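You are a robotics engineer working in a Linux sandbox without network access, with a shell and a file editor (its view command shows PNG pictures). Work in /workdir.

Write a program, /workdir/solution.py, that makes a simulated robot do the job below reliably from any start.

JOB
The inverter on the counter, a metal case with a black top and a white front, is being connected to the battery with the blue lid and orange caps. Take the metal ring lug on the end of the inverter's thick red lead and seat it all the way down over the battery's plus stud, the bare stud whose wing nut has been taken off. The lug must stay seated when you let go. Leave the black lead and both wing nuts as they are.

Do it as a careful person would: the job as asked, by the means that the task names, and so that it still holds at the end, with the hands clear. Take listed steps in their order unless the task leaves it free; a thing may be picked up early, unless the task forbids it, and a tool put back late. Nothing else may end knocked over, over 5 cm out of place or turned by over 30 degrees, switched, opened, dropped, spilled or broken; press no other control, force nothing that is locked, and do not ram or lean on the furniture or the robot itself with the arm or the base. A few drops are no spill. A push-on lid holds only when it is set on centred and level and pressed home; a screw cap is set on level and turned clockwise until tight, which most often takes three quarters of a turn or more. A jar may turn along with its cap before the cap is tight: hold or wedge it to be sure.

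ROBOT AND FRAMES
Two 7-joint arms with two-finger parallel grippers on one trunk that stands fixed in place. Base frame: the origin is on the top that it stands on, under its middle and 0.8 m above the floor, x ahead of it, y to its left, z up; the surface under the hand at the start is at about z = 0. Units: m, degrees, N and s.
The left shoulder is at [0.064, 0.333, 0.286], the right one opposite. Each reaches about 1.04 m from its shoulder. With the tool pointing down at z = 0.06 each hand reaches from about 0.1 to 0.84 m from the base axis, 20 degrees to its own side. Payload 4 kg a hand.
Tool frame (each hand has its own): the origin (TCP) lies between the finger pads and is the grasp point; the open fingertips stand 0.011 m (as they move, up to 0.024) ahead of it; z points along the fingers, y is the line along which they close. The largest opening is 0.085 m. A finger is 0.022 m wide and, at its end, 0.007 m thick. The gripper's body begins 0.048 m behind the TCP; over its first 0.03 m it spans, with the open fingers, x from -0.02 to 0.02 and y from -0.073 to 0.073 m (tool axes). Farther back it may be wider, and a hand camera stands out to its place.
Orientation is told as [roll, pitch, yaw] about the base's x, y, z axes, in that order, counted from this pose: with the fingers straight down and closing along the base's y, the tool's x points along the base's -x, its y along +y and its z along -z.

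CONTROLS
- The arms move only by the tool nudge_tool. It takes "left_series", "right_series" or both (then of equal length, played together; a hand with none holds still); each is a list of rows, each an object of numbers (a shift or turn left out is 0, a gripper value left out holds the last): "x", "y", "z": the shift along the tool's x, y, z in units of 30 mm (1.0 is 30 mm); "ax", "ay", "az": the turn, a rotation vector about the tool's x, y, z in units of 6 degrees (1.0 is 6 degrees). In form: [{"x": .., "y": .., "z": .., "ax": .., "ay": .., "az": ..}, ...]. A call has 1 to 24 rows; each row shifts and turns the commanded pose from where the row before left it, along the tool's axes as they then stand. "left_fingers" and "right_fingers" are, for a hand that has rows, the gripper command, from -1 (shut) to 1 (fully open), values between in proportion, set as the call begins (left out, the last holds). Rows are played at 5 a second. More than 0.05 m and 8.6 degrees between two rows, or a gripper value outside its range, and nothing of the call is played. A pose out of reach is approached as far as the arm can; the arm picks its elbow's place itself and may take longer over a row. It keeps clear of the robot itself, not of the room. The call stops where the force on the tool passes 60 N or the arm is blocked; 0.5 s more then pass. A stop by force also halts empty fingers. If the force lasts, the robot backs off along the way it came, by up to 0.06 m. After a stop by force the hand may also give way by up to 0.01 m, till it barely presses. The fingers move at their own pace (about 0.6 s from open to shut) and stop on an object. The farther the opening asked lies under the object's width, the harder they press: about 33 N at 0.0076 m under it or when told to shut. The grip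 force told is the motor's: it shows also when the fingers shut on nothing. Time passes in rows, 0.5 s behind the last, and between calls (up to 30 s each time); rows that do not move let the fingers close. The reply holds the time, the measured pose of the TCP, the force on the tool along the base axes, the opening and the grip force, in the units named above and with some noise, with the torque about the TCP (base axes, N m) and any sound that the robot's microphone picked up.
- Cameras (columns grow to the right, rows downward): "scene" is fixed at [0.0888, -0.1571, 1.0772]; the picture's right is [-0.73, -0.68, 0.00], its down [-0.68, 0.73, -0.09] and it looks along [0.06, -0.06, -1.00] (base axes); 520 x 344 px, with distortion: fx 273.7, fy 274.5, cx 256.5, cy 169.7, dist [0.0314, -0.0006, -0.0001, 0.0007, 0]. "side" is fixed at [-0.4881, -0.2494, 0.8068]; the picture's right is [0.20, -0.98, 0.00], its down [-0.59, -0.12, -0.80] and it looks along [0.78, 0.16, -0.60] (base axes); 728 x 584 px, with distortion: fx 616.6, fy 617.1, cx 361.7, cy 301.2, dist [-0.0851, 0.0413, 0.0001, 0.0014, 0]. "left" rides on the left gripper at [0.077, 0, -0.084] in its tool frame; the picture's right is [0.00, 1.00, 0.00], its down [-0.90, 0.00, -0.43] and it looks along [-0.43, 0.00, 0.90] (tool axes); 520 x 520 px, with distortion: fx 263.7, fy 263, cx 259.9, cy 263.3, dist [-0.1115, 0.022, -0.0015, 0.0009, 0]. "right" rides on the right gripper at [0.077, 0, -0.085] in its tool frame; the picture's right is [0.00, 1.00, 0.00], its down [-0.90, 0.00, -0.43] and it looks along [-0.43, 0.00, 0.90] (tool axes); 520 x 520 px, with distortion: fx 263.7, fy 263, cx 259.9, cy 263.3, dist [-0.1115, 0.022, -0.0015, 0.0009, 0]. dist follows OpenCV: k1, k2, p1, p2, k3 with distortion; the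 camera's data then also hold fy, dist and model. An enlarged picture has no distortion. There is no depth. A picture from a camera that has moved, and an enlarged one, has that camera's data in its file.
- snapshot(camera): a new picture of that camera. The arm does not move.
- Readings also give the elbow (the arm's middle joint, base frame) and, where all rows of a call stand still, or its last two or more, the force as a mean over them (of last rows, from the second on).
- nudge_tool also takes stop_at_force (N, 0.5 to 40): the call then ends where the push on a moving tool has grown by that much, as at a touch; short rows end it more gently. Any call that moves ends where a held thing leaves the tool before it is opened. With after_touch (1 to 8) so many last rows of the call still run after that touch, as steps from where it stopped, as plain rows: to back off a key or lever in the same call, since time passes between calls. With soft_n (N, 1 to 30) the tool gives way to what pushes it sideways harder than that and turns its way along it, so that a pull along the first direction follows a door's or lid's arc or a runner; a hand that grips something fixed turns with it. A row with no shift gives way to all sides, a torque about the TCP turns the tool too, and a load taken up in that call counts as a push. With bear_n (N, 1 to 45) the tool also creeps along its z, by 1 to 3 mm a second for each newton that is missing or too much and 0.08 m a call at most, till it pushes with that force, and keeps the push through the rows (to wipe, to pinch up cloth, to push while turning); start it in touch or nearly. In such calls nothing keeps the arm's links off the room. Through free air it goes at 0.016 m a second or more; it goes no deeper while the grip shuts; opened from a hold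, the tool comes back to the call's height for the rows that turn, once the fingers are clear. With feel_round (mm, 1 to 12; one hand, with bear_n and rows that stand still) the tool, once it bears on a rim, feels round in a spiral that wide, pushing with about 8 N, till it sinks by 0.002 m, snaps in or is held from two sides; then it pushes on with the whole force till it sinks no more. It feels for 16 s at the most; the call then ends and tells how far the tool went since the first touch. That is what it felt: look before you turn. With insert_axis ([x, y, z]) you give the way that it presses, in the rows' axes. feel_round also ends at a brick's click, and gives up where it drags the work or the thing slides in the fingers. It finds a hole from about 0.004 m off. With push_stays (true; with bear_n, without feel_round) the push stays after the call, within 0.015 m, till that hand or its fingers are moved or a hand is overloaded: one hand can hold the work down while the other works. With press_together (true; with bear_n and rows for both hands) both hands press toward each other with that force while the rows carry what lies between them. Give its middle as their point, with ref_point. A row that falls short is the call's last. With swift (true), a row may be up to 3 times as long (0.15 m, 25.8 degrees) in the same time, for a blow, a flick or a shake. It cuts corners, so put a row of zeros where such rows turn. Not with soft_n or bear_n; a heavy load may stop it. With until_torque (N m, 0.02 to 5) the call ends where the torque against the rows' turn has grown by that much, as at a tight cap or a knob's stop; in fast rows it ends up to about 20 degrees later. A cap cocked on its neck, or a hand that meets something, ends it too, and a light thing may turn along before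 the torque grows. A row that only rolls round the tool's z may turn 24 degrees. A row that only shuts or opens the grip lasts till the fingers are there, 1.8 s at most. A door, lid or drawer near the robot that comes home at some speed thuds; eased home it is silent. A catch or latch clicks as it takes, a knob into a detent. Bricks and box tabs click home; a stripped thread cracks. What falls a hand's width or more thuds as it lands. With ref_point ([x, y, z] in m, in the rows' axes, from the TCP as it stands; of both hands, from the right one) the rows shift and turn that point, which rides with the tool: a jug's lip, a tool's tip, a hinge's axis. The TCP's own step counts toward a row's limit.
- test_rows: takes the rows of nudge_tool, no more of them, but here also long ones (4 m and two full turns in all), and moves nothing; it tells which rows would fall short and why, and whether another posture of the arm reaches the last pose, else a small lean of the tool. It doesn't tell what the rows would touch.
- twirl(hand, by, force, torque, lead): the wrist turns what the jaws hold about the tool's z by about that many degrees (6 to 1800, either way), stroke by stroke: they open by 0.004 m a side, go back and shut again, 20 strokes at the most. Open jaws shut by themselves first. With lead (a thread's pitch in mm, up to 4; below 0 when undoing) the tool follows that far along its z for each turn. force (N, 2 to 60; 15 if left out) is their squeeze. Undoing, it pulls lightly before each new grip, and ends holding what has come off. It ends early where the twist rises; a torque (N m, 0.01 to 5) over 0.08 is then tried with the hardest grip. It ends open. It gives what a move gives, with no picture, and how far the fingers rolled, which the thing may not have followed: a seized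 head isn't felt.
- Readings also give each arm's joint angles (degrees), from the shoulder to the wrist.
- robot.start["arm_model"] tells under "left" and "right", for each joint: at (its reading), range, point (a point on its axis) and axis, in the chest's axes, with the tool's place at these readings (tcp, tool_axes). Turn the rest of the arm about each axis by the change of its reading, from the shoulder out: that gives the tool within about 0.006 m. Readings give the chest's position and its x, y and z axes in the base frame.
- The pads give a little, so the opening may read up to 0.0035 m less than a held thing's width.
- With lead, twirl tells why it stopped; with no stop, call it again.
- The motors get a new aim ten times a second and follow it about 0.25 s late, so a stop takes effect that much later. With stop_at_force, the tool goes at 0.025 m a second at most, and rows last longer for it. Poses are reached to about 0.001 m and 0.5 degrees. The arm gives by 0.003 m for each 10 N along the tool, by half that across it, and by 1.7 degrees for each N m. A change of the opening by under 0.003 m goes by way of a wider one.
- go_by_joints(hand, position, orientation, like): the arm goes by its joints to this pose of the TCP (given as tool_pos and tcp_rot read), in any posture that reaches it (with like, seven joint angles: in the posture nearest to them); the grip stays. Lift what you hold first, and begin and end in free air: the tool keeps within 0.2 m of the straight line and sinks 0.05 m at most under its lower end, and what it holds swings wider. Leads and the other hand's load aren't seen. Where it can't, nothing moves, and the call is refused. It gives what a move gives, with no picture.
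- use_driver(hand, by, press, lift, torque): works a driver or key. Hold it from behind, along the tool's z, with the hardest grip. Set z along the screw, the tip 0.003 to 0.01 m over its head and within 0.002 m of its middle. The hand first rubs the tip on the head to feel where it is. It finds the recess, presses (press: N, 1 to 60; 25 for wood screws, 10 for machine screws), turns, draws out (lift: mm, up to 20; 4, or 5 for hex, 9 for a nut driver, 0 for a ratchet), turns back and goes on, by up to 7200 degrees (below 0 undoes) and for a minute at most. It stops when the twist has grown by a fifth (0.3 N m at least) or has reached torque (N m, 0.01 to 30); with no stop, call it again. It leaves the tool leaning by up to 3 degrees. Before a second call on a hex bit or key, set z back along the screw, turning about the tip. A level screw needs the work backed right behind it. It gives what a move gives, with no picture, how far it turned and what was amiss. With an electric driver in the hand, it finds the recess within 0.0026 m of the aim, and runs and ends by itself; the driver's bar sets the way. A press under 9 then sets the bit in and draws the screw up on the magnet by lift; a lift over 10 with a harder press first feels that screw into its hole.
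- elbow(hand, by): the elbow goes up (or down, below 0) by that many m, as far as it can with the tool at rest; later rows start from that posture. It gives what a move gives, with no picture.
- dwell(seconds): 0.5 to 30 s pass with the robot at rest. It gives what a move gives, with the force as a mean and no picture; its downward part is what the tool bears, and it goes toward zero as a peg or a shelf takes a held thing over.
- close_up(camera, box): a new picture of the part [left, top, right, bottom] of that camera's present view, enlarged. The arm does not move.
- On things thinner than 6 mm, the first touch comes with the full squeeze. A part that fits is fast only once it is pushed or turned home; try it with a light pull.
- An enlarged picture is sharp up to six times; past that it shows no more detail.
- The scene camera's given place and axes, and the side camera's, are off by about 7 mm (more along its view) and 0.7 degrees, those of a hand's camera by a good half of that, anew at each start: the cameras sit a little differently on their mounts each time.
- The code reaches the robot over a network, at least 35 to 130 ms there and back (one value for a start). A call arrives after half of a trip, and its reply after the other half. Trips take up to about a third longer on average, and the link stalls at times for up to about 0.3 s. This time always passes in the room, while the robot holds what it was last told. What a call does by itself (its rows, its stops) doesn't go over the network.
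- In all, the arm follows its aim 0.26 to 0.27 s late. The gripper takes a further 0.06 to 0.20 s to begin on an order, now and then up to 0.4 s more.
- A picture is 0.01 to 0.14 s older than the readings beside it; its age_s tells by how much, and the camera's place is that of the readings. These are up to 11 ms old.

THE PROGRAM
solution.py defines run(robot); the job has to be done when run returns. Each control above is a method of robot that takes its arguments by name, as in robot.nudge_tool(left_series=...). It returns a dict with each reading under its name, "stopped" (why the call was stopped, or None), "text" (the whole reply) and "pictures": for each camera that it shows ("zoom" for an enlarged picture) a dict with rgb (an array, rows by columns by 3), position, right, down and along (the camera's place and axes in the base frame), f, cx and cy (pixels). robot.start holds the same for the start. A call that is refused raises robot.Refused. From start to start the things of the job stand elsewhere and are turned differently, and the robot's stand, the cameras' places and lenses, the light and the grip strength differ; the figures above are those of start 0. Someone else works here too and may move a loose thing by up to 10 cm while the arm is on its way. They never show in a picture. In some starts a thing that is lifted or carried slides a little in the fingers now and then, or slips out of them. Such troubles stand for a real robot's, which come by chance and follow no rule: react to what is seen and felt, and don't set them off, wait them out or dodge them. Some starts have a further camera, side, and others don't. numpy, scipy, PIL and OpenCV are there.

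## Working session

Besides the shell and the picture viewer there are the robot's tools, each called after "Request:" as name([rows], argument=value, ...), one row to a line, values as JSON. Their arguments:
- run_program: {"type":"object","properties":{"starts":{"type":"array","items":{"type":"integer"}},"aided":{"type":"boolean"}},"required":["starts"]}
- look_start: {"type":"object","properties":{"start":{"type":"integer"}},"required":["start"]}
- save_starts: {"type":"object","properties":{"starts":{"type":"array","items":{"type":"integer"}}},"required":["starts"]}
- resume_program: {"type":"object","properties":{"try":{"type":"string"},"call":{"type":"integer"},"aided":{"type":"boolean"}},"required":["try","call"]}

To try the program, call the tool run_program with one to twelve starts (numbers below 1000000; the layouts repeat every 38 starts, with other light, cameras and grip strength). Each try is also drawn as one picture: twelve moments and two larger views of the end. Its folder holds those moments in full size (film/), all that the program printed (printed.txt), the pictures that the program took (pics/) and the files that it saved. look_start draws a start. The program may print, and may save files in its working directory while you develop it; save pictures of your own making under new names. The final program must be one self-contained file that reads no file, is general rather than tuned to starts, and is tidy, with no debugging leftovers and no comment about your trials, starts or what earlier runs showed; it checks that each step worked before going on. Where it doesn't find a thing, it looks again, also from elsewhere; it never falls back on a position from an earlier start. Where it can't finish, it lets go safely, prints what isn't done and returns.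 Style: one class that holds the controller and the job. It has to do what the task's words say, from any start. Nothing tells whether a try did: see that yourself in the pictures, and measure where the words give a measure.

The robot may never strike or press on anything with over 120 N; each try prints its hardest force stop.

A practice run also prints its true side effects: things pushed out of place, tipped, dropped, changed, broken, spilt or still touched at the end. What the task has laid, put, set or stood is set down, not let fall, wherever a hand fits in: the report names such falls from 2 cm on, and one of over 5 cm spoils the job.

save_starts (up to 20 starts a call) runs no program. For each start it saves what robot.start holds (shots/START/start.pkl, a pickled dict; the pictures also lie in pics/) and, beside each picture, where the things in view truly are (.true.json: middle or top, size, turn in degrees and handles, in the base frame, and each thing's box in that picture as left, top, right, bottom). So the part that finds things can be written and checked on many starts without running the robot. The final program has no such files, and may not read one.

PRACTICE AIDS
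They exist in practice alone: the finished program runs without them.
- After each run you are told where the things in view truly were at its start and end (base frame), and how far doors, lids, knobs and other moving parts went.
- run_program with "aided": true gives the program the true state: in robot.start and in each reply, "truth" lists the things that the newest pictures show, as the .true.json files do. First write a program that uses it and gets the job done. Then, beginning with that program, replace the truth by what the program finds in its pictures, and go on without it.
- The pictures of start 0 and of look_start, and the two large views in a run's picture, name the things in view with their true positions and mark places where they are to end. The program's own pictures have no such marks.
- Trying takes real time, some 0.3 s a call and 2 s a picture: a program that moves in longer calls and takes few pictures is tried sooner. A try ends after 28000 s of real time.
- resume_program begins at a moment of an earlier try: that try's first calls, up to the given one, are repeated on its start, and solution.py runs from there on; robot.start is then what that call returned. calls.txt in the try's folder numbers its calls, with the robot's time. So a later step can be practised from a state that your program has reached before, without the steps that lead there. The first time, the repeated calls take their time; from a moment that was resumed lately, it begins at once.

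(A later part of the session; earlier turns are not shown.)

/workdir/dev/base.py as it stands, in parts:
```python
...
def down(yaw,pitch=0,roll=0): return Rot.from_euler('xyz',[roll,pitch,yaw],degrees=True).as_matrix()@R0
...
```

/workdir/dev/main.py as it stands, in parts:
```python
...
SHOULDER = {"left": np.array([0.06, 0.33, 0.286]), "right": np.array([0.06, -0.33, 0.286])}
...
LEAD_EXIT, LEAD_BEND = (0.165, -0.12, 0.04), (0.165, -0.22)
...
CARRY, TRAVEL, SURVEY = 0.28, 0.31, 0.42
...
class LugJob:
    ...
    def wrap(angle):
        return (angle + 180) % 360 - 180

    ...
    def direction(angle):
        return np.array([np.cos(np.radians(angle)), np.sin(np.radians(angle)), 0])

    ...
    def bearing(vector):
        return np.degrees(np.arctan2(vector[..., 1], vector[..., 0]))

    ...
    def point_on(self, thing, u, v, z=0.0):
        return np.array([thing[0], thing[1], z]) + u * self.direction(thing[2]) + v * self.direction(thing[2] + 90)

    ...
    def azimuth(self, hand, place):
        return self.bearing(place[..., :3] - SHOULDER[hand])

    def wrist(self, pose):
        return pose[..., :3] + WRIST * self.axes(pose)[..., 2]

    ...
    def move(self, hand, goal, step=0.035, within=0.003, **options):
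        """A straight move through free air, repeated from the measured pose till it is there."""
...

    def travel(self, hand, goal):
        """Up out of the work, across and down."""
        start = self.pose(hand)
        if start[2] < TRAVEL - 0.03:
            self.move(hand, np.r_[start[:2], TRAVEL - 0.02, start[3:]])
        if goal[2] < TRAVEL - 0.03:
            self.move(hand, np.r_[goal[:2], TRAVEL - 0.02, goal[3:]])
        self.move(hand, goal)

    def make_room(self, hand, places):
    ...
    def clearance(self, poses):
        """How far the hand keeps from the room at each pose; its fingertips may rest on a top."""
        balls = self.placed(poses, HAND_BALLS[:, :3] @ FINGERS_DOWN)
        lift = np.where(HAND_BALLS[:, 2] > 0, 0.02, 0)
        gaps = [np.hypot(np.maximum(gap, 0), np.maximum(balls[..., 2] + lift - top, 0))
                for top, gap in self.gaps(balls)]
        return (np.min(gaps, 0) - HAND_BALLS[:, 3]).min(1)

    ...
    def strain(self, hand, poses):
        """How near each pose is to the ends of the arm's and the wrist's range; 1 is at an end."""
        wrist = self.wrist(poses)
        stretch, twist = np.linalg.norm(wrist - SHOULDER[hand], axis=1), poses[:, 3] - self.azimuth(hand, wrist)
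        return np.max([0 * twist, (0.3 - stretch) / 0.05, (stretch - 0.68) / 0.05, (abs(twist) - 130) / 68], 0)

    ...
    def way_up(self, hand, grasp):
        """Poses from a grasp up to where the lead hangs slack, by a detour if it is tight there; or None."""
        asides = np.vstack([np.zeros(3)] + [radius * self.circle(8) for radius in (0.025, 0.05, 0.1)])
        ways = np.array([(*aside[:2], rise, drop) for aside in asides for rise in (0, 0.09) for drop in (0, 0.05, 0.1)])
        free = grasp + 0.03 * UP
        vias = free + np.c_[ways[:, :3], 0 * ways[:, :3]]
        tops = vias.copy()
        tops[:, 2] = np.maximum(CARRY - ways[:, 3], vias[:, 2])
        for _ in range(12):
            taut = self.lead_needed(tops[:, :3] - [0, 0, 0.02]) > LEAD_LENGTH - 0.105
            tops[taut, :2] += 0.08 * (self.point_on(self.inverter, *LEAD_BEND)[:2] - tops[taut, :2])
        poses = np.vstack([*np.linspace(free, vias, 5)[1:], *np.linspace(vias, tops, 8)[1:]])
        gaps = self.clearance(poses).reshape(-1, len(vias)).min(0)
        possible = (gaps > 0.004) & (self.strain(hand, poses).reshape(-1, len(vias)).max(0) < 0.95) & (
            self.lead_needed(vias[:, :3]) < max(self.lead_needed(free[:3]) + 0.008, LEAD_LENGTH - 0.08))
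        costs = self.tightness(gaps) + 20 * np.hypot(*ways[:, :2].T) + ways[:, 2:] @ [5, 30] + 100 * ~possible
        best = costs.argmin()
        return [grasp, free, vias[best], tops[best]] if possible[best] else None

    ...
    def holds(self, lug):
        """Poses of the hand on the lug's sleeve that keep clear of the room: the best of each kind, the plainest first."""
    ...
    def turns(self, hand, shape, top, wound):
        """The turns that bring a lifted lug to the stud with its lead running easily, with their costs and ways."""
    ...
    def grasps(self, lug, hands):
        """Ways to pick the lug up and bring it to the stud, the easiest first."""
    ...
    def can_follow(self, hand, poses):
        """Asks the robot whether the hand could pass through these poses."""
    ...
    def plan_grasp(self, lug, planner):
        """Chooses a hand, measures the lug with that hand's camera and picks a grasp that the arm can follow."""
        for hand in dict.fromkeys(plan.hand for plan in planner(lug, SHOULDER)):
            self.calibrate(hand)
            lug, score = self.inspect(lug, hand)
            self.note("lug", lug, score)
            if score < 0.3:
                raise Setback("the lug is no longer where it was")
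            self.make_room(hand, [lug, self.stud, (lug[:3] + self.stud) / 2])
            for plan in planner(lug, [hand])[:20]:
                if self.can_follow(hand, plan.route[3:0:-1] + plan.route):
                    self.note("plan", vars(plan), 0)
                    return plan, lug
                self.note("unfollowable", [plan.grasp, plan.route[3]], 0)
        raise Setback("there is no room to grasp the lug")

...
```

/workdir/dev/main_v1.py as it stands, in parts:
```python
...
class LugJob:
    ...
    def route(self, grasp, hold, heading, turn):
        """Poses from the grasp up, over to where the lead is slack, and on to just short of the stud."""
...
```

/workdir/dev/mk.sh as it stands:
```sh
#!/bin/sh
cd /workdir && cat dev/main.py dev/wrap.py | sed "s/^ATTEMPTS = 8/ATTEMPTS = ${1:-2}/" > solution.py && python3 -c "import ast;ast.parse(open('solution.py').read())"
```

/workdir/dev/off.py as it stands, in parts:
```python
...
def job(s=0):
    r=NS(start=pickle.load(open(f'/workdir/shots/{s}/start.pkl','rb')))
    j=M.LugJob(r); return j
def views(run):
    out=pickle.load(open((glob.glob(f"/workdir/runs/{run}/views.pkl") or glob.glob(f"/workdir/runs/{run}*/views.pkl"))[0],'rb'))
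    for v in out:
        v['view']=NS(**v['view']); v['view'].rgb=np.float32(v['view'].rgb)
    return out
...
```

```bash
cd /workdir && cat > /tmp/h3.py <<'E'
import sys; sys.path.insert(0,'/workdir/dev')
from off import *
j=job(26); print(j.robot.start['arm_model']['right']['range'])
for v in views('070_start26'):
    if v['hand']=='right': print(v['n'],v['who'],v['pose'],v['joints'], round(float(np.linalg.norm(j.wrist(v['pose'])-M.SHOULDER['right'])),3))
for p in ([0.1542,0.3186,0.28,-2.58,18,5],[0.1499,0.3254,0.28,-2.4,21,8],[0.1751,0.3357,0.28,7,16,8]):
    p=np.array(p); print(p, np.linalg.norm(j.wrist(p)-M.SHOULDER['right']), j.strain('right',p[None]))
# 27
j=job(27); j.battery=np.array([0.329,0.162,86.]); j.inverter=np.array([0.306,0.5805,0]); j.stud=j.point_on(np.array([0.333,0.158,86.]),*M.PLUS,M.STUD_TOP); j.wound=-73; j.eased['battery']=np.array([0,0.0165,2])
lug=np.array([0.1803,0.3682,0.0052,123.0095,1.3087,-4.074])
for h in j.holds(lug)[:25]:
    g=h.grasp.copy(); c=j.azimuth('right',j.wrist(g)); g[3]=c+j.wrap(g[3]-c)
    up=j.way_up('right',g)
    print(f"  {h.cost:.1f} {g} sk {h.skew} gap {j.clearance(g[None])[0]:.3f} st {j.strain('right',g[None])[0]:.2f}", up and up[2:], up and len(list(j.turns('right',h,up[-1],-73-45))))
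E
python3 /tmp/h3.py; sed -n 48,55p runs/070_start26/calls.txt | cut -c1-300
```

```text
[[-175.0, 175.0], [-126.0, 126.0], [-175.0, 175.0], [2.0, 145.0], [-175.0, 175.0], [-117.0, 117.0], [-175.0, 175.0]]
3 locate [  0.4588   0.0301   0.4249 179.9      0.       0.    ] [41.8, 34.8, -0.3, 36.0, 0.2, 109.1, 137.9] 0.7
11 locate [ 0.3608 -0.3303  0.4376  0.1    -0.1     0.    ] [27.0, -2.5, 25.9, 84.8, 1.1, 97.4, -1.0] 0.551
26 calibrate [  0.2348   0.2434   0.2902 -38.4      0.1     -0.1   ] [74.3, 42.6, 3.9, 46.5, -2.8, 90.9, -109.9] 0.677
28 calibrate [  0.2478   0.2316   0.3804 -38.9      0.       0.2   ] [72.5, 44.3, 4.5, 26.5, -3.2, 109.0, -109.2] 0.716
30 calibrate [ 0.2325  0.1739  0.291  71.2     0.1    -0.2   ] [61.5, 33.2, -18.2, 65.5, 10.1, 82.9, -7.0] 0.619
32 calibrate [ 0.2501  0.2318  0.2896 71.4     0.1     0.1   ] [64.5, 42.8, -17.1, 48.2, 11.4, 90.4, -5.7] 0.671
34 calibrate [  0.249    0.231    0.3803 181.4     -0.2     -0.1   ] [64.0, 47.1, -34.3, 25.3, 26.0, 110.8, 102.4] 0.717
36 calibrate [  0.2717   0.2332   0.2901 181.4      0.2     -0.1   ] [57.3, 46.6, -35.0, 45.2, 24.9, 93.4, 100.0] 0.678
39 inspect [ 0.3053  0.2539  0.3079 70.2     0.1     0.    ] [64.0, 51.6, -14.4, 26.5, 11.5, 102.6, -0.3] 0.716
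41 inspect [ 0.2383  0.2772  0.3105 70.7     0.      0.    ] [70.5, 51.4, -14.2, 26.4, 11.4, 102.8, -6.1] 0.716
71 calibrate [ 0.2604  0.2265  0.2902 70.2     0.1     0.1   ] [64.0, 42.3, -15.5, 48.8, 10.3, 90.1, -5.4] 0.67
74 inspect [ 0.3039  0.2547  0.3105 70.7     0.1     0.1   ] [64.2, 51.8, -14.2, 25.6, 11.3, 103.3, 0.2] 0.717
76 inspect [ 0.2397  0.2773  0.3101 70.6    -0.2    -0.3   ] [70.5, 51.3, -13.8, 26.7, 11.3, 102.4, -6.1] 0.715
[ 0.1542  0.3186  0.28   -2.58   18.      5.    ] 0.7066214668922602 [0.5324]
[ 0.1499  0.3254  0.28   -2.4    21.      8.    ] 0.6980146126557161 [0.3603]
[ 0.1751  0.3357  0.28    7.     16.      8.    ] 0.7254373881872834 [0.9087]
  0.2 [  0.1978   0.3409   0.0264 133.0095   0.       0.    ] sk 10.0 gap 0.005 st 0.14 [array([  0.1978,   0.3409,   0.0564, 133.0095,   0.    ,   0.    ]), array([  0.1978,   0.3409,   0.18  , 133.0095,   0.    ,   0.    ])] 6
  0.4 [  0.1971   0.3401   0.0276 123.0095  -3.      -3.    ] sk 0.0 gap 0.004 st 0.00 [array([  0.1971,   0.3401,   0.1476, 123.0095,  -3.    ,  -3.    ]), array([  0.219 ,   0.3418,   0.23  , 123.0095,  -3.    ,  -3.    ])] 1
  0.5 [  0.1973   0.3399   0.028  123.0095  -6.      -3.    ] sk 0.0 gap 0.007 st 0.00 [array([  0.1973,   0.3399,   0.148 , 123.0095,  -6.    ,  -3.    ]), array([  0.2192,   0.3415,   0.23  , 123.0095,  -6.    ,  -3.    ])] 0
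  1.0 [  0.1974   0.3393   0.0288 113.0095 -12.      -3.    ] sk -10.0 gap 0.005 st 0.00 [array([  0.1878,   0.3624,   0.1488, 113.0095, -12.    ,  -3.    ]), array([  0.2505,   0.362 ,   0.28  , 113.0095, -12.    ,  -3.    ])] 0
  1.4 [  0.1984   0.3418   0.027  148.0095   0.       3.    ] sk 25.0 gap 0.004 st 0.46 None None
  2.5 [  0.1973   0.342    0.0282 -61.9905 -12.       0.    ] sk -5.0 gap 0.005 st 1.16 None None
  2.8 [  0.1965   0.3414   0.0285 -66.9905  -9.       3.    ] sk -10.0 gap 0.007 st 0.77 [array([  0.2061,   0.3183,   0.1485, -66.9905,  -9.    ,   3.    ]), array([  0.2061,   0.3183,   0.18  , -66.9905,  -9.    ,   3.    ])] 4
  2.9 [  0.1959   0.3392   0.0293  98.0095 -12.      -6.    ] sk -25.0 gap 0.004 st 0.00 [array([  0.1959,   0.3392,   0.1493,  98.0095, -12.    ,  -6.    ]), array([  0.2567,   0.3439,   0.28  ,  98.0095, -12.    ,  -6.    ])] 0
  3.3 [  0.1924   0.3465   0.0289 108.0095 -15.      -3.    ] sk -15.0 gap 0.006 st 0.00 [array([  0.202 ,   0.3696,   0.1489, 108.0095, -15.    ,  -3.    ]), array([  0.2433,   0.3682,   0.28  , 108.0095, -15.    ,  -3.    ])] 0
  3.7 [  0.1963   0.3426   0.0288 -46.9905 -21.       0.    ] sk 10.0 gap 0.004 st 1.54 None None
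  3.9 [  0.1968   0.3414   0.028  -86.9905  -6.       3.    ] sk -30.0 gap 0.009 st 0.69 None None
  4.0 [  0.1987   0.3428   0.0281 163.0095  -3.       6.    ] sk 40.0 gap 0.005 st 0.79 None None
  4.1 [  0.1918   0.3458   0.0294 118.0095 -15.      -6.    ] sk -5.0 gap 0.007 st 0.00 [array([  0.2014,   0.3689,   0.1494, 118.0095, -15.    ,  -6.    ]), array([  0.2611,   0.367 ,   0.28  , 118.0095, -15.    ,  -6.    ])] 0
  4.1 [  0.1991   0.3428   0.0286 163.0095  -6.       6.    ] sk 40.0 gap 0.009 st 0.78 None None
  4.2 [  0.1939   0.3492   0.0278 158.0095  -6.       3.    ] sk 35.0 gap 0.008 st 0.49 None None
  4.3 [  0.1922   0.3462   0.029   98.0095 -18.      -3.    ] sk -25.0 gap 0.005 st 0.00 [array([  0.2113,   0.3924,   0.059 ,  98.0095, -18.    ,  -3.    ]), array([  0.2512,   0.3875,   0.28  ,  98.0095, -18.    ,  -3.    ])] 0
  4.4 [  0.1968   0.3412   0.0276 -91.9905  -3.       3.    ] sk -35.0 gap 0.011 st 0.62 [array([  0.2199,   0.3316,   0.1476, -91.9905,  -3.    ,   3.    ]), array([  0.2199,   0.3316,   0.18  , -91.9905,  -3.    ,   3.    ])] 4
  4.7 [  0.1979   0.3414   0.0275 -96.9905  -6.       0.    ] sk -40.0 gap 0.009 st 0.79 None None
  4.8 [  0.1919   0.3485   0.0274 -76.9905  -3.       3.    ] sk -20.0 gap 0.007 st 0.43 [array([  0.215 ,   0.3389,   0.1474, -76.9905,  -3.    ,   3.    ]), array([  0.215 ,   0.3389,   0.18  , -76.9905,  -3.    ,   3.    ])] 4
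  4.9 [  0.1968   0.3403   0.028  -86.9905   6.       3.    ] sk -30.0 gap 0.006 st 0.53 [array([  0.2064,   0.3634,   0.148 , -86.9905,   6.    ,   3.    ]), array([  0.2064,   0.3634,   0.23  , -86.9905,   6.    ,   3.    ])] 0
  5.0 [  0.1969   0.3413   0.0276 -96.9905  -3.       3.    ] sk -40.0 gap 0.012 st 0.69 [array([  0.22  ,   0.3317,   0.1476, -96.9905,  -3.    ,   3.    ]), array([  0.22  ,   0.3317,   0.18  , -96.9905,  -3.    ,   3.    ])] 4
  5.5 [  0.2001   0.3427   0.0296 168.0095 -15.       6.    ] sk 45.0 gap 0.004 st 0.90 None None
  5.7 [  0.1977   0.3433   0.029  -21.9905  -9.      -6.    ] sk 35.0 gap 0.005 st 1.01 None None
  5.7 [  0.1992   0.3419   0.0288 178.0095 -12.       3.    ] sk 55.0 gap 0.004 st 0.74 None None
  5.8 [  0.1955   0.3507   0.0288 143.0095  -6.       9.    ] sk 20.0 gap 0.004 st 0.94 None None
48 68.7 s test_rows
49 70.4 s nudge_tool
50 71.2 s nudge_tool
51 72.0 s nudge_tool
52 72.8 s nudge_tool
53 73.9 s nudge_tool
54 74.7 s nudge_tool
55 76.1 s nudge_tool
```

```bash
cd /workdir && cat dev/tab.py && python3 dev/tab.py > /tmp/tab_before.txt 2>&1; python3 - <<'E'
s=open('dev/main.py').read()
s=s.replace('''    def travel(self, hand, goal):
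        """Up out of the work, across and down."""
        start = self.pose(hand)
        if start[2] < TRAVEL - 0.03:
            self.move(hand, np.r_[start[:2], TRAVEL - 0.02, start[3:]])
        if goal[2] < TRAVEL - 0.03:
            self.move(hand, np.r_[goal[:2], TRAVEL - 0.02, goal[3:]])
        self.move(hand, goal)
''','''    def way_to(self, hand, goal):
        """Poses up out of the work, across and down, bent towards the shoulder where the arm would stretch out."""
        def raised(pose):
            return [np.r_[pose[:2], TRAVEL - 0.02, pose[3:]]] if pose[2] < TRAVEL - 0.031 else []

        out, back = [self.pose(hand), *raised(self.pose(hand))], [*raised(goal), goal]
        middle = (out[-1] + back[0]) / 2
        arm = self.wrist(middle) - SHOULDER[hand]
        excess = np.linalg.norm(arm) - 0.68
        if excess > 0.04:
            out.append(middle - np.r_[excess * self.direction(self.bearing(arm)), 0, 0, 0])
        return out[1:] + back

    def travel(self, hand, goal):
        for pose in self.way_to(hand, goal):
            self.move(hand, pose)
''')
s=s.replace("self.can_follow(hand, plan.route[3:0:-1] + plan.route)","self.can_follow(hand, self.way_to(hand, plan.route[3]) + plan.route[2:0:-1] + plan.route)")
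s=s.replace("for rise in (0, 0.09) for drop","for rise in (0, 0.09, 0.17) for drop")
s=s.replace('''            tops[taut, :2] += 0.08 * (self.point_on(self.inverter, *LEAD_BEND)[:2] - tops[taut, :2])
''','''            tops[taut, :2] += 0.08 * (self.point_on(self.inverter, *LEAD_BEND)[:2] - tops[taut, :2])
            far = np.linalg.norm(self.wrist(tops) - SHOULDER[hand], axis=1) > 0.715
            tops[far, :2] += 0.025 * (SHOULDER[hand][:2] - tops[far, :2])
''')
open('dev/main.py','w').write(s)
print(0.28<0.31-0.03)
E
python3 dev/tab.py > /tmp/tab_after.txt 2>&1; diff /tmp/tab_before.txt /tmp/tab_after.txt | cut -c1-250 | head -60; cat >> /tmp/h3.py <<'E'
for d in ([0,0,0,0],[0.002,-0.003,0,0],[-0.002,0.003,0,3],[0.002,0.002,0,-4]):
  l=lug+np.r_[d,0,0]; print('PLANS',[(p.hand,round(float(p.cost),1),p.grasp[3:],float(p.skew),round(float(p.gap),3)) for p in j.grasps(l,M.SHOULDER)[:3]])
E
python3 /tmp/h3.py | grep PLANS
```

```text
import sys; sys.path.insert(0,'/workdir/dev')
from off import *
for s in (map(int,sys.argv[1:]) if sys.argv[1:] else range(38)):
    j,lug,l=setup(s)
    j.wound=j.wrap(lug[3]-j.bearing(j.lead_way(lug[:3]+j.axes(lug)@M.SLEEVE)))-360*(s in (24,28))
    t=time.process_time(); P=j.grasps(lug,M.SHOULDER); t=time.process_time()-t
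    f=lambda p: f"{p.hand[0]} c{p.cost:.1f} gap{p.gap*1000:.0f} {'F' if p.hold[0]<0 else 'N'} sk{p.skew:.0f} a{p.ahead} p{p.grasp[4]:.0f} r{p.grasp[5]:.0f} tw{p.grasp[3]-j.azimuth(p.hand,p.grasp):.0f} turn{p.turn:.0f} to{(p.heading+p.turn)%360:.0f} via{np.round((p.route[2]-p.route[1])[:3]*100)} top{p.route[3][2]:.2f}"
    Q=None
    print(s,'w%.0f'%j.wound,'|',f(P[0]) if P else None,'n',len(P),'| lay',(j.open_spot(),f(Q[0])) if Q else Q, f'{t:.0f}s')
False
1,5c1,5
< 0 w-131 | r c1.3 gap20 N sk-20 a0.0 p-3 r3 tw-23 turn145 to195 via[1. 2. 9.] top0.28 n 22 | lay None 2s
< 1 w77 | r c0.8 gap40 N sk0 a0.0 p-15 r0 tw-142 turn-28 to259 via[0. 0. 0.] top0.28 n 16 | lay None 2s
< 2 w109 | l c0.4 gap19 N sk-10 a0.0 p6 r0 tw12 turn-48 to246 via[0. 0. 0.] top0.28 n 16 | lay None 2s
< 3 w98 | r c0.6 gap19 N sk0 a0.0 p12 r0 tw-141 turn-40 to253 via[0. 0. 0.] top0.28 n 16 | lay None 2s
< 4 w-111 | r c2.1 gap18 N sk15 a0.0 p-18 r0 tw94 turn66 to201 via[0. 0. 0.] top0.28 n 24 | lay None 2s
---
> 0 w-131 | r c1.3 gap20 N sk-20 a0.0 p-3 r3 tw-23 turn145 to195 via[1. 2. 9.] top0.28 n 22 | lay None 3s
> 1 w77 | r c0.8 gap40 N sk0 a0.0 p-15 r0 tw-142 turn-28 to259 via[0. 0. 0.] top0.28 n 16 | lay None 3s
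> 2 w109 | l c0.4 gap19 N sk-10 a0.0 p6 r0 tw12 turn-48 to246 via[0. 0. 0.] top0.28 n 16 | lay None 3s
> 3 w98 | r c0.6 gap19 N sk0 a0.0 p12 r0 tw-141 turn-40 to253 via[0. 0. 0.] top0.28 n 16 | lay None 3s
> 4 w-111 | r c2.1 gap18 N sk15 a0.0 p-18 r0 tw94 turn66 to201 via[0. 0. 0.] top0.28 n 24 | lay None 4s
7,9c7,9
< 6 w-113 | r c2.0 gap26 N sk25 a0.0 p0 r0 tw-178 turn101 to306 via[0. 0. 0.] top0.28 n 23 | lay None 2s
< 7 w-22 | l c0.7 gap18 N sk5 a0.0 p-6 r3 tw-99 turn14 to216 via[0. 0. 0.] top0.28 n 16 | lay None 2s
< 8 w138 | l c0.3 gap19 N sk10 a0.0 p0 r0 tw128 turn-106 to331 via[0. 0. 0.] top0.28 n 16 | lay None 2s
---
> 6 w-113 | r c2.0 gap26 N sk25 a0.0 p0 r0 tw-178 turn101 to306 via[0. 0. 0.] top0.28 n 23 | lay None 3s
> 7 w-22 | l c0.7 gap18 N sk5 a0.0 p-6 r3 tw-99 turn14 to216 via[0. 0. 0.] top0.28 n 16 | lay None 3s
> 8 w138 | l c0.3 gap19 N sk10 a0.0 p0 r0 tw128 turn-106 to331 via[0. 0. 0.] top0.28 n 16 | lay None 3s
12c12
< 11 w3 | l c1.3 gap19 N sk20 a0.0 p12 r0 tw-67 turn8 to231 via[0. 0. 0.] top0.28 n 16 | lay None 2s
---
> 11 w3 | l c1.3 gap19 N sk20 a0.0 p12 r0 tw-67 turn8 to231 via[0. 0. 0.] top0.28 n 16 | lay None 3s
14,29c14,29
< 13 w-76 | r c1.6 gap15 N sk-10 a0.0 p-12 r0 tw32 turn94 to201 via[0. 0. 0.] top0.28 n 24 | lay None 2s
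< 14 w45 | l c1.2 gap20 N sk0 a0.0 p18 r0 tw-47 turn-10 to231 via[0. 0. 0.] top0.28 n 16 | lay None 2s
< 15 w97 | r c0.7 gap21 N sk0 a0.0 p9 r3 tw-142 turn-40 to252 via[0. 0. 0.] top0.28 n 16 | lay None 2s
< 16 w-38 | l c1.2 gap18 N sk10 a0.0 p-12 r3 tw-98 turn6 to216 via[0. 0. 0.] top0.28 n 16 | lay None 2s
< 17 w-4 | l c2.4 gap18 N sk25 a0.0 p15 r-3 tw-74 turn-7 to216 via[0. 0. 0.] top0.28 n 18 | lay None 2s
< 18 w132 | r c0.0 gap21 N sk0 a0.0 p0 r0 tw38 turn-84 to336 via[1. 2. 0.] top0.28 n 16 | lay None 2s
< 19 w123 | l c0.3 gap19 N sk-5 a0.0 p6 r0 tw35 turn-69 to246 via[0. 0. 0.] top0.28 n 16 | lay None 2s
< 20 w-141 | r c2.8 gap14 N sk30 a0.0 p-3 r3 tw8 turn99 to186 via[ 1. -2.  0.] top0.28 n 32 | lay None 3s
< 21 w124 | l c0.2 gap20 N sk-5 a0.0 p6 r0 tw35 turn-70 to246 via[0. 0. 0.] top0.28 n 16 | lay None 2s
< 22 w12 | l c0.9 gap18 N sk15 a0.0 p9 r0 tw-63 turn5 to231 via[-1. -2.  0.] top0.28 n 16 | lay None 2s
< 23 w39 | l c1.2 gap14 N sk-10 a0.0 p9 r0 tw-66 turn-4 to231 via[0. 0. 0.] top0.28 n 16 | lay None 2s
< 24 w-281 | l c3.8 gap20 F sk20 a0.0 p-12 r-3 tw-166 turn238 to201 via[0. 0. 0.] top0.28 n 62 | lay None 4s
< 25 w-152 | r c1.0 gap20 N sk-20 a0.0 p0 r0 tw-47 turn158 to186 via[0. 0. 0.] top0.28 n 16 | lay None 2s
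< 26 w102 | r c9.0 gap7 F sk25 a0.0 p-27 r3 tw59 turn-82 to240 via[ 5. -2.  9.] top0.23 n 16 | lay None 2s
< 27 w-73 | l c15.9 gap10 N sk55 a0.0 p-33 r0 tw-186 turn59 to241 via[0. 0. 9.] top0.28 n 13 | lay None 4s
< 28 w-259 | r c5.1 gap6 N sk-10 a0.0 p-9 r0 tw-88 turn244 to199 via[ 1. -2.  9.] top0.28 n 50 | lay None 4s
---
> 13 w-76 | r c1.6 gap15 N sk-10 a0.0 p-12 r0 tw32 turn94 to201 via[0. 0. 0.] top0.28 n 24 | lay None 4s
> 14 w45 | l c1.2 gap20 N sk0 a0.0 p18 r0 tw-47 turn-10 to231 via[0. 0. 0.] top0.28 n 16 | lay None 3s
> 15 w97 | r c0.7 gap21 N sk0 a0.0 p9 r3 tw-142 turn-40 to252 via[0. 0. 0.] top0.28 n 16 | lay None 3s
> 16 w-38 | l c1.2 gap18 N sk10 a0.0 p-12 r3 tw-98 turn6 to216 via[0. 0. 0.] top0.28 n 16 | lay None 3s
> 17 w-4 | l c2.4 gap18 N sk25 a0.0 p15 r-3 tw-74 turn-7 to216 via[0. 0. 0.] top0.28 n 18 | lay None 3s
> 18 w132 | r c0.0 gap21 N sk0 a0.0 p0 r0 tw38 turn-84 to336 via[1. 2. 0.] top0.28 n 16 | lay None 3s
> 19 w123 | l c0.3 gap19 N sk-5 a0.0 p6 r0 tw35 turn-69 to246 via[0. 0. 0.] top0.28 n 16 | lay None 3s
> 20 w-141 | r c2.8 gap14 N sk30 a0.0 p-3 r3 tw8 turn99 to186 via[ 1. -2.  0.] top0.28 n 32 | lay None 5s
> 21 w124 | l c0.2 gap20 N sk-5 a0.0 p6 r0 tw35 turn-70 to246 via[0. 0. 0.] top0.28 n 16 | lay None 3s
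> 22 w12 | l c0.9 gap18 N sk15 a0.0 p9 r0 tw-63 turn5 to231 via[-1. -2.  0.] top0.28 n 16 | lay None 3s
> 23 w39 | l c1.2 gap14 N sk-10 a0.0 p9 r0 tw-66 turn-4 to231 via[0. 0. 0.] top0.28 n 16 | lay None 3s
> 24 w-281 | l c3.8 gap20 F sk20 a0.0 p-12 r-3 tw-166 turn238 to201 via[0. 0. 0.] top0.28 n 63 | lay None 8s
> 25 w-152 | r c1.0 gap20 N sk-20 a0.0 p0 r0 tw-47 turn158 to186 via[0. 0. 0.] top0.28 n 16 | lay None 3s
> 26 w102 | r c9.1 gap4 N sk35 a0.009 p15 r0 tw-111 turn-77 to255 via[ 5. -2. 17.] top0.28 n 16 | lay None 3s
> 27 w-73 | r c9.9 gap5 F sk20 a0.0 p3 r-6 tw-115 turn124 to271 via[0. 0. 9.] top0.28 n 14 | lay None 4s
> 28 w-259 | r c5.1 gap6 N sk-10 a0.0 p-9 r0 tw-88 turn244 to199 via[ 1. -2. 17.] top0.28 n 45 | lay None 5s
32,33c32,33
< 31 w-129 | r c1.4 gap21 N sk25 a0.0 p-3 r0 tw26 turn88 to186 via[0. 0. 0.] top0.28 n 23 | lay None 2s
PLANS [('right', 4.4, array([133.0095,   0.    ,   0.    ]), 10.0, 0.005), ('right', 7.1, array([-91.9905,  -3.    ,   3.    ]), -35.0, 0.008), ('right', 7.8, array([-76.9905,  -3.    ,   3.    ]), -20.0, 0.007)]
PLANS [('right', 4.7, array([133.0095,   3.    ,   0.    ]), 10.0, 0.004), ('right', 8.4, array([-91.9905,  -3.    ,   3.    ]), -35.0, 0.005), ('right', 8.6, array([-76.9905,  -3.    ,   3.    ]), -20.0, 0.005)]
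PLANS [('right', 4.0, array([131.0095,   0.    ,   0.    ]), 5.0, 0.006), ('right', 4.6, array([136.0095,   0.    ,   0.    ]), 10.0, 0.005), ('right', 6.7, array([-88.9905,   0.    ,   3.    ]), -35.0, 0.011)]
PLANS [('right', 4.6, array([134.0095,   0.    ,   0.    ]), 15.0, 0.005), ('right', 6.1, array([-90.9905,  -3.    ,   3.    ]), -30.0, 0.01), ('right', 7.1, array([-80.9905,  -3.    ,   3.    ]), -20.0, 0.005)]
```

```bash
cd /workdir && diff <(sed 's/ n [0-9]* |.*//' /tmp/tab_before.txt) <(sed 's/ n [0-9]* |.*//' /tmp/tab_after.txt); sh dev/mk.sh 2
```

```text
27,29c27,29
< 26 w102 | r c9.0 gap7 F sk25 a0.0 p-27 r3 tw59 turn-82 to240 via[ 5. -2.  9.] top0.23
< 27 w-73 | l c15.9 gap10 N sk55 a0.0 p-33 r0 tw-186 turn59 to241 via[0. 0. 9.] top0.28
< 28 w-259 | r c5.1 gap6 N sk-10 a0.0 p-9 r0 tw-88 turn244 to199 via[ 1. -2.  9.] top0.28
---
> 26 w102 | r c9.1 gap4 N sk35 a0.009 p15 r0 tw-111 turn-77 to255 via[ 5. -2. 17.] top0.28
> 27 w-73 | r c9.9 gap5 F sk20 a0.0 p3 r-6 tw-115 turn124 to271 via[0. 0. 9.] top0.28
> 28 w-259 | r c5.1 gap6 N sk-10 a0.0 p-9 r0 tw-88 turn244 to199 via[ 1. -2. 17.] top0.28
```

Request:
run_program(starts=[26,27], aided=true)

```text
start 26: the program ran to its end; ended at 454 s after 217 calls; force stops 1, the hardest at 60 N; side effects: none; picture: runs/071_start26/film.png
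truly, at the start (base frame, m): shut inverter's red lug middle [0.151, 0.36, 0.005], turned -63.0 degrees; blue test battery middle [0.311, 0.139, 0.117], turned -84.0 degrees; orange vent cap of cell 3 middle [0.363, 0.049, 0.212], turned -84.0 degrees; orange vent cap of cell 2 middle [0.357, 0.103, 0.212], turned -84.0 degrees; nut middle [0.619, -0.163, 0.336], turned -100.0 degrees; orange vent cap of cell 1 middle [0.351, 0.158, 0.212], turned -84.0 degrees; third left small parts cabinet drawer middle [0.663, -0.155, 0.422], slid to 0.0 (shut 0.0, open 0.125); orange vent cap of cell 6 middle [0.279, 0.04, 0.212], turned -84.0 degrees; bottom left small parts cabinet drawer middle [0.663, -0.155, 0.349], slid to 0.0 (shut 0.0, open 0.125); black wing nut middle [0.351, 0.241, 0.229], turned -84.0 degrees; orange vent cap of cell 5 middle [0.273, 0.095, 0.212], turned -84.0 degrees; shut inverter's cover screw middle [0.21, 0.45, 0.146], turned -90.0 degrees; shut inverter's cover screw middle [0.439, 0.45, 0.146], turned -90.0 degrees; orange vent cap of cell 4 middle [0.268, 0.149, 0.212], turned -84.0 degrees; top left small parts cabinet drawer middle [0.663, -0.155, 0.568], slid to 0.0 (shut 0.0, open 0.125); shut inverter's cover middle [0.325, 0.58, 0.088], turned -90.0 degrees
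truly, at the end (base frame, m): shut inverter's red lug middle [0.255, 0.25, 0.221], turned -102.0 degrees; blue test battery middle [0.311, 0.139, 0.117], turned -84.0 degrees; orange vent cap of cell 4 middle [0.268, 0.149, 0.212], turned -84.0 degrees; black wing nut middle [0.351, 0.241, 0.229], turned -84.0 degrees; orange vent cap of cell 1 middle [0.351, 0.158, 0.212], turned -84.0 degrees; orange vent cap of cell 5 middle [0.273, 0.095, 0.212], turned -84.0 degrees; orange vent cap of cell 2 middle [0.357, 0.103, 0.212], turned -84.0 degrees; orange vent cap of cell 6 middle [0.279, 0.04, 0.212], turned -84.0 degrees; orange vent cap of cell 3 middle [0.363, 0.049, 0.212], turned -84.0 degrees; shut inverter's cover screw middle [0.21, 0.45, 0.146], turned -90.0 degrees; shut inverter's black lug middle [0.204, 0.305, 0.005], turned 180.0 degrees; shut inverter's red lead middle [0.417, 0.401, 0.087]; shut inverter's cover screw middle [0.439, 0.45, 0.146], turned -90.0 degrees; shut inverter charge rate switch middle [0.171, 0.49, 0.109], turned to -11.0 degrees (shut -11.0, open 11.0); red wing nut middle [0.15, 0.1, 0.01], turned 180.0 degrees; shut inverter power switch middle [0.172, 0.67, 0.109], turned to -11.0 degrees (shut -11.0, open 11.0)
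truly, parts that move: third left small parts cabinet drawer slides from 0 (shut) to 125 (open) mm: 0 at the start, 0 to 0 on the way, 0 at the end; bottom left small parts cabinet drawer slides from 0 (shut) to 125 (open) mm: 0 at the start, 0 to 0 on the way, 0 at the end; top left small parts cabinet drawer slides from 0 (shut) to 125 (open) mm: 0 at the start, 0 to 0 on the way, 0 at the end; third second small parts cabinet drawer slides from 0 (shut) to 125 (open) mm: 0 at the start, 0 to 0 on the way, 0 at the end; bottom second small parts cabinet drawer slides from 0 (shut) to 125 (open) mm: 0 at the start, 0 to 0 on the way, 0 at the end; top third small parts cabinet drawer slides from 0 (shut) to 125 (open) mm: 0 at the start, 0 to 0 on the way, 0 at the end; top second small parts cabinet drawer slides from 0 (shut) to 125 (open) mm: 0 at the start, 0 to 0 on the way, 0 at the end; bottom right small parts cabinet drawer slides from 0 (shut) to 125 (open) mm: 0 at the start, 0 to 0 on the way, 0 at the end
Done: the red lug is seated on the plus stud.

start 27: the program ran to its end; ended at 486 s after 210 calls; force stops 0; side effects: none; picture: runs/071_start27/film.png
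truly, at the start (base frame, m): shut inverter's red lug middle [0.15, 0.356, 0.006], turned 127.0 degrees; blue test battery middle [0.333, 0.142, 0.117], turned 84.0 degrees; orange vent cap of cell 4 middle [0.373, 0.123, 0.212], turned 84.0 degrees; black wing nut middle [0.273, 0.05, 0.229], turned 84.0 degrees; orange vent cap of cell 1 middle [0.29, 0.131, 0.212], turned 84.0 degrees; orange vent cap of cell 5 middle [0.379, 0.177, 0.212], turned 84.0 degrees; orange vent cap of cell 2 middle [0.295, 0.186, 0.212], turned 84.0 degrees; orange vent cap of cell 6 middle [0.385, 0.232, 0.212], turned 84.0 degrees; orange vent cap of cell 3 middle [0.301, 0.241, 0.212], turned 84.0 degrees; shut inverter's cover screw middle [0.439, 0.45, 0.146], turned -90.0 degrees; shut inverter fuse cap middle [0.479, 0.48, 0.083], turned -90.0 degrees; shut inverter's cover middle [0.325, 0.58, 0.088], turned -90.0 degrees; nut middle [0.619, -0.163, 0.336], turned -100.0 degrees; shut inverter's cover screw middle [0.21, 0.45, 0.146], turned -90.0 degrees; shut inverter's cover screw middle [0.439, 0.71, 0.146], turned -90.0 degrees; third left small parts cabinet drawer middle [0.663, -0.155, 0.422], slid to 0.0 (shut 0.0, open 0.125)
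truly, at the end (base frame, m): shut inverter's red lug middle [0.179, 0.305, 0.009], turned 137.0 degrees; blue test battery middle [0.333, 0.153, 0.117], turned 85.0 degrees; orange vent cap of cell 3 middle [0.299, 0.252, 0.212], turned 85.0 degrees; orange vent cap of cell 2 middle [0.294, 0.197, 0.212], turned 85.0 degrees; shut inverter's cover screw middle [0.21, 0.45, 0.146], turned -90.0 degrees; orange vent cap of cell 6 middle [0.382, 0.245, 0.212], turned 85.0 degrees; orange vent cap of cell 1 middle [0.29, 0.142, 0.212], turned 85.0 degrees; orange vent cap of cell 5 middle [0.378, 0.19, 0.212], turned 85.0 degrees; shut inverter charge rate switch middle [0.172, 0.49, 0.109], turned to -11.0 degrees (shut -11.0, open 11.0); orange vent cap of cell 4 middle [0.373, 0.135, 0.212], turned 85.0 degrees; black wing nut middle [0.275, 0.06, 0.229], turned 85.0 degrees; shut inverter's black lug middle [0.203, 0.31, 0.005], turned 178.0 degrees; shut inverter's cover screw middle [0.439, 0.45, 0.146], turned -90.0 degrees; shut inverter's cover screw middle [0.21, 0.71, 0.146], turned -90.0 degrees; shut inverter's cover middle [0.325, 0.58, 0.088], turned -90.0 degrees; shut inverter power switch middle [0.172, 0.67, 0.109], turned to -11.0 degrees (shut -11.0, open 11.0)
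truly, parts that move: third left small parts cabinet drawer slides from 0 (shut) to 125 (open) mm: 0 at the start, 0 to 0 on the way, 0 at the end; third second small parts cabinet drawer slides from 0 (shut) to 125 (open) mm: 0 at the start, 0 to 0 on the way, 0 at the end; second second small parts cabinet drawer slides from 0 (shut) to 125 (open) mm: 0 at the start, 0 to 0 on the way, 0 at the end; third third small parts cabinet drawer slides from 0 (shut) to 125 (open) mm: 0 at the start, 0 to 0 on the way, 0 at the end; second third small parts cabinet drawer slides from 0 (shut) to 125 (open) mm: 0 at the start, 0 to 0 on the way, 0 at the end; bottom second small parts cabinet drawer slides from 0 (shut) to 125 (open) mm: 0 at the start, 0 to 0 on the way, 0 at the end; bottom third small parts cabinet drawer slides from 0 (shut) to 125 (open) mm: 0 at the start, 0 to 0 on the way, 0 at the end; top second small parts cabinet drawer slides from 0 (shut) to 125 (open) mm: 0 at the start, 0 to 0 on the way, 0 at the end
Not done: the red lug is not seated on the plus stud, as the fingers do not get down beside the lug's sleeve.
```

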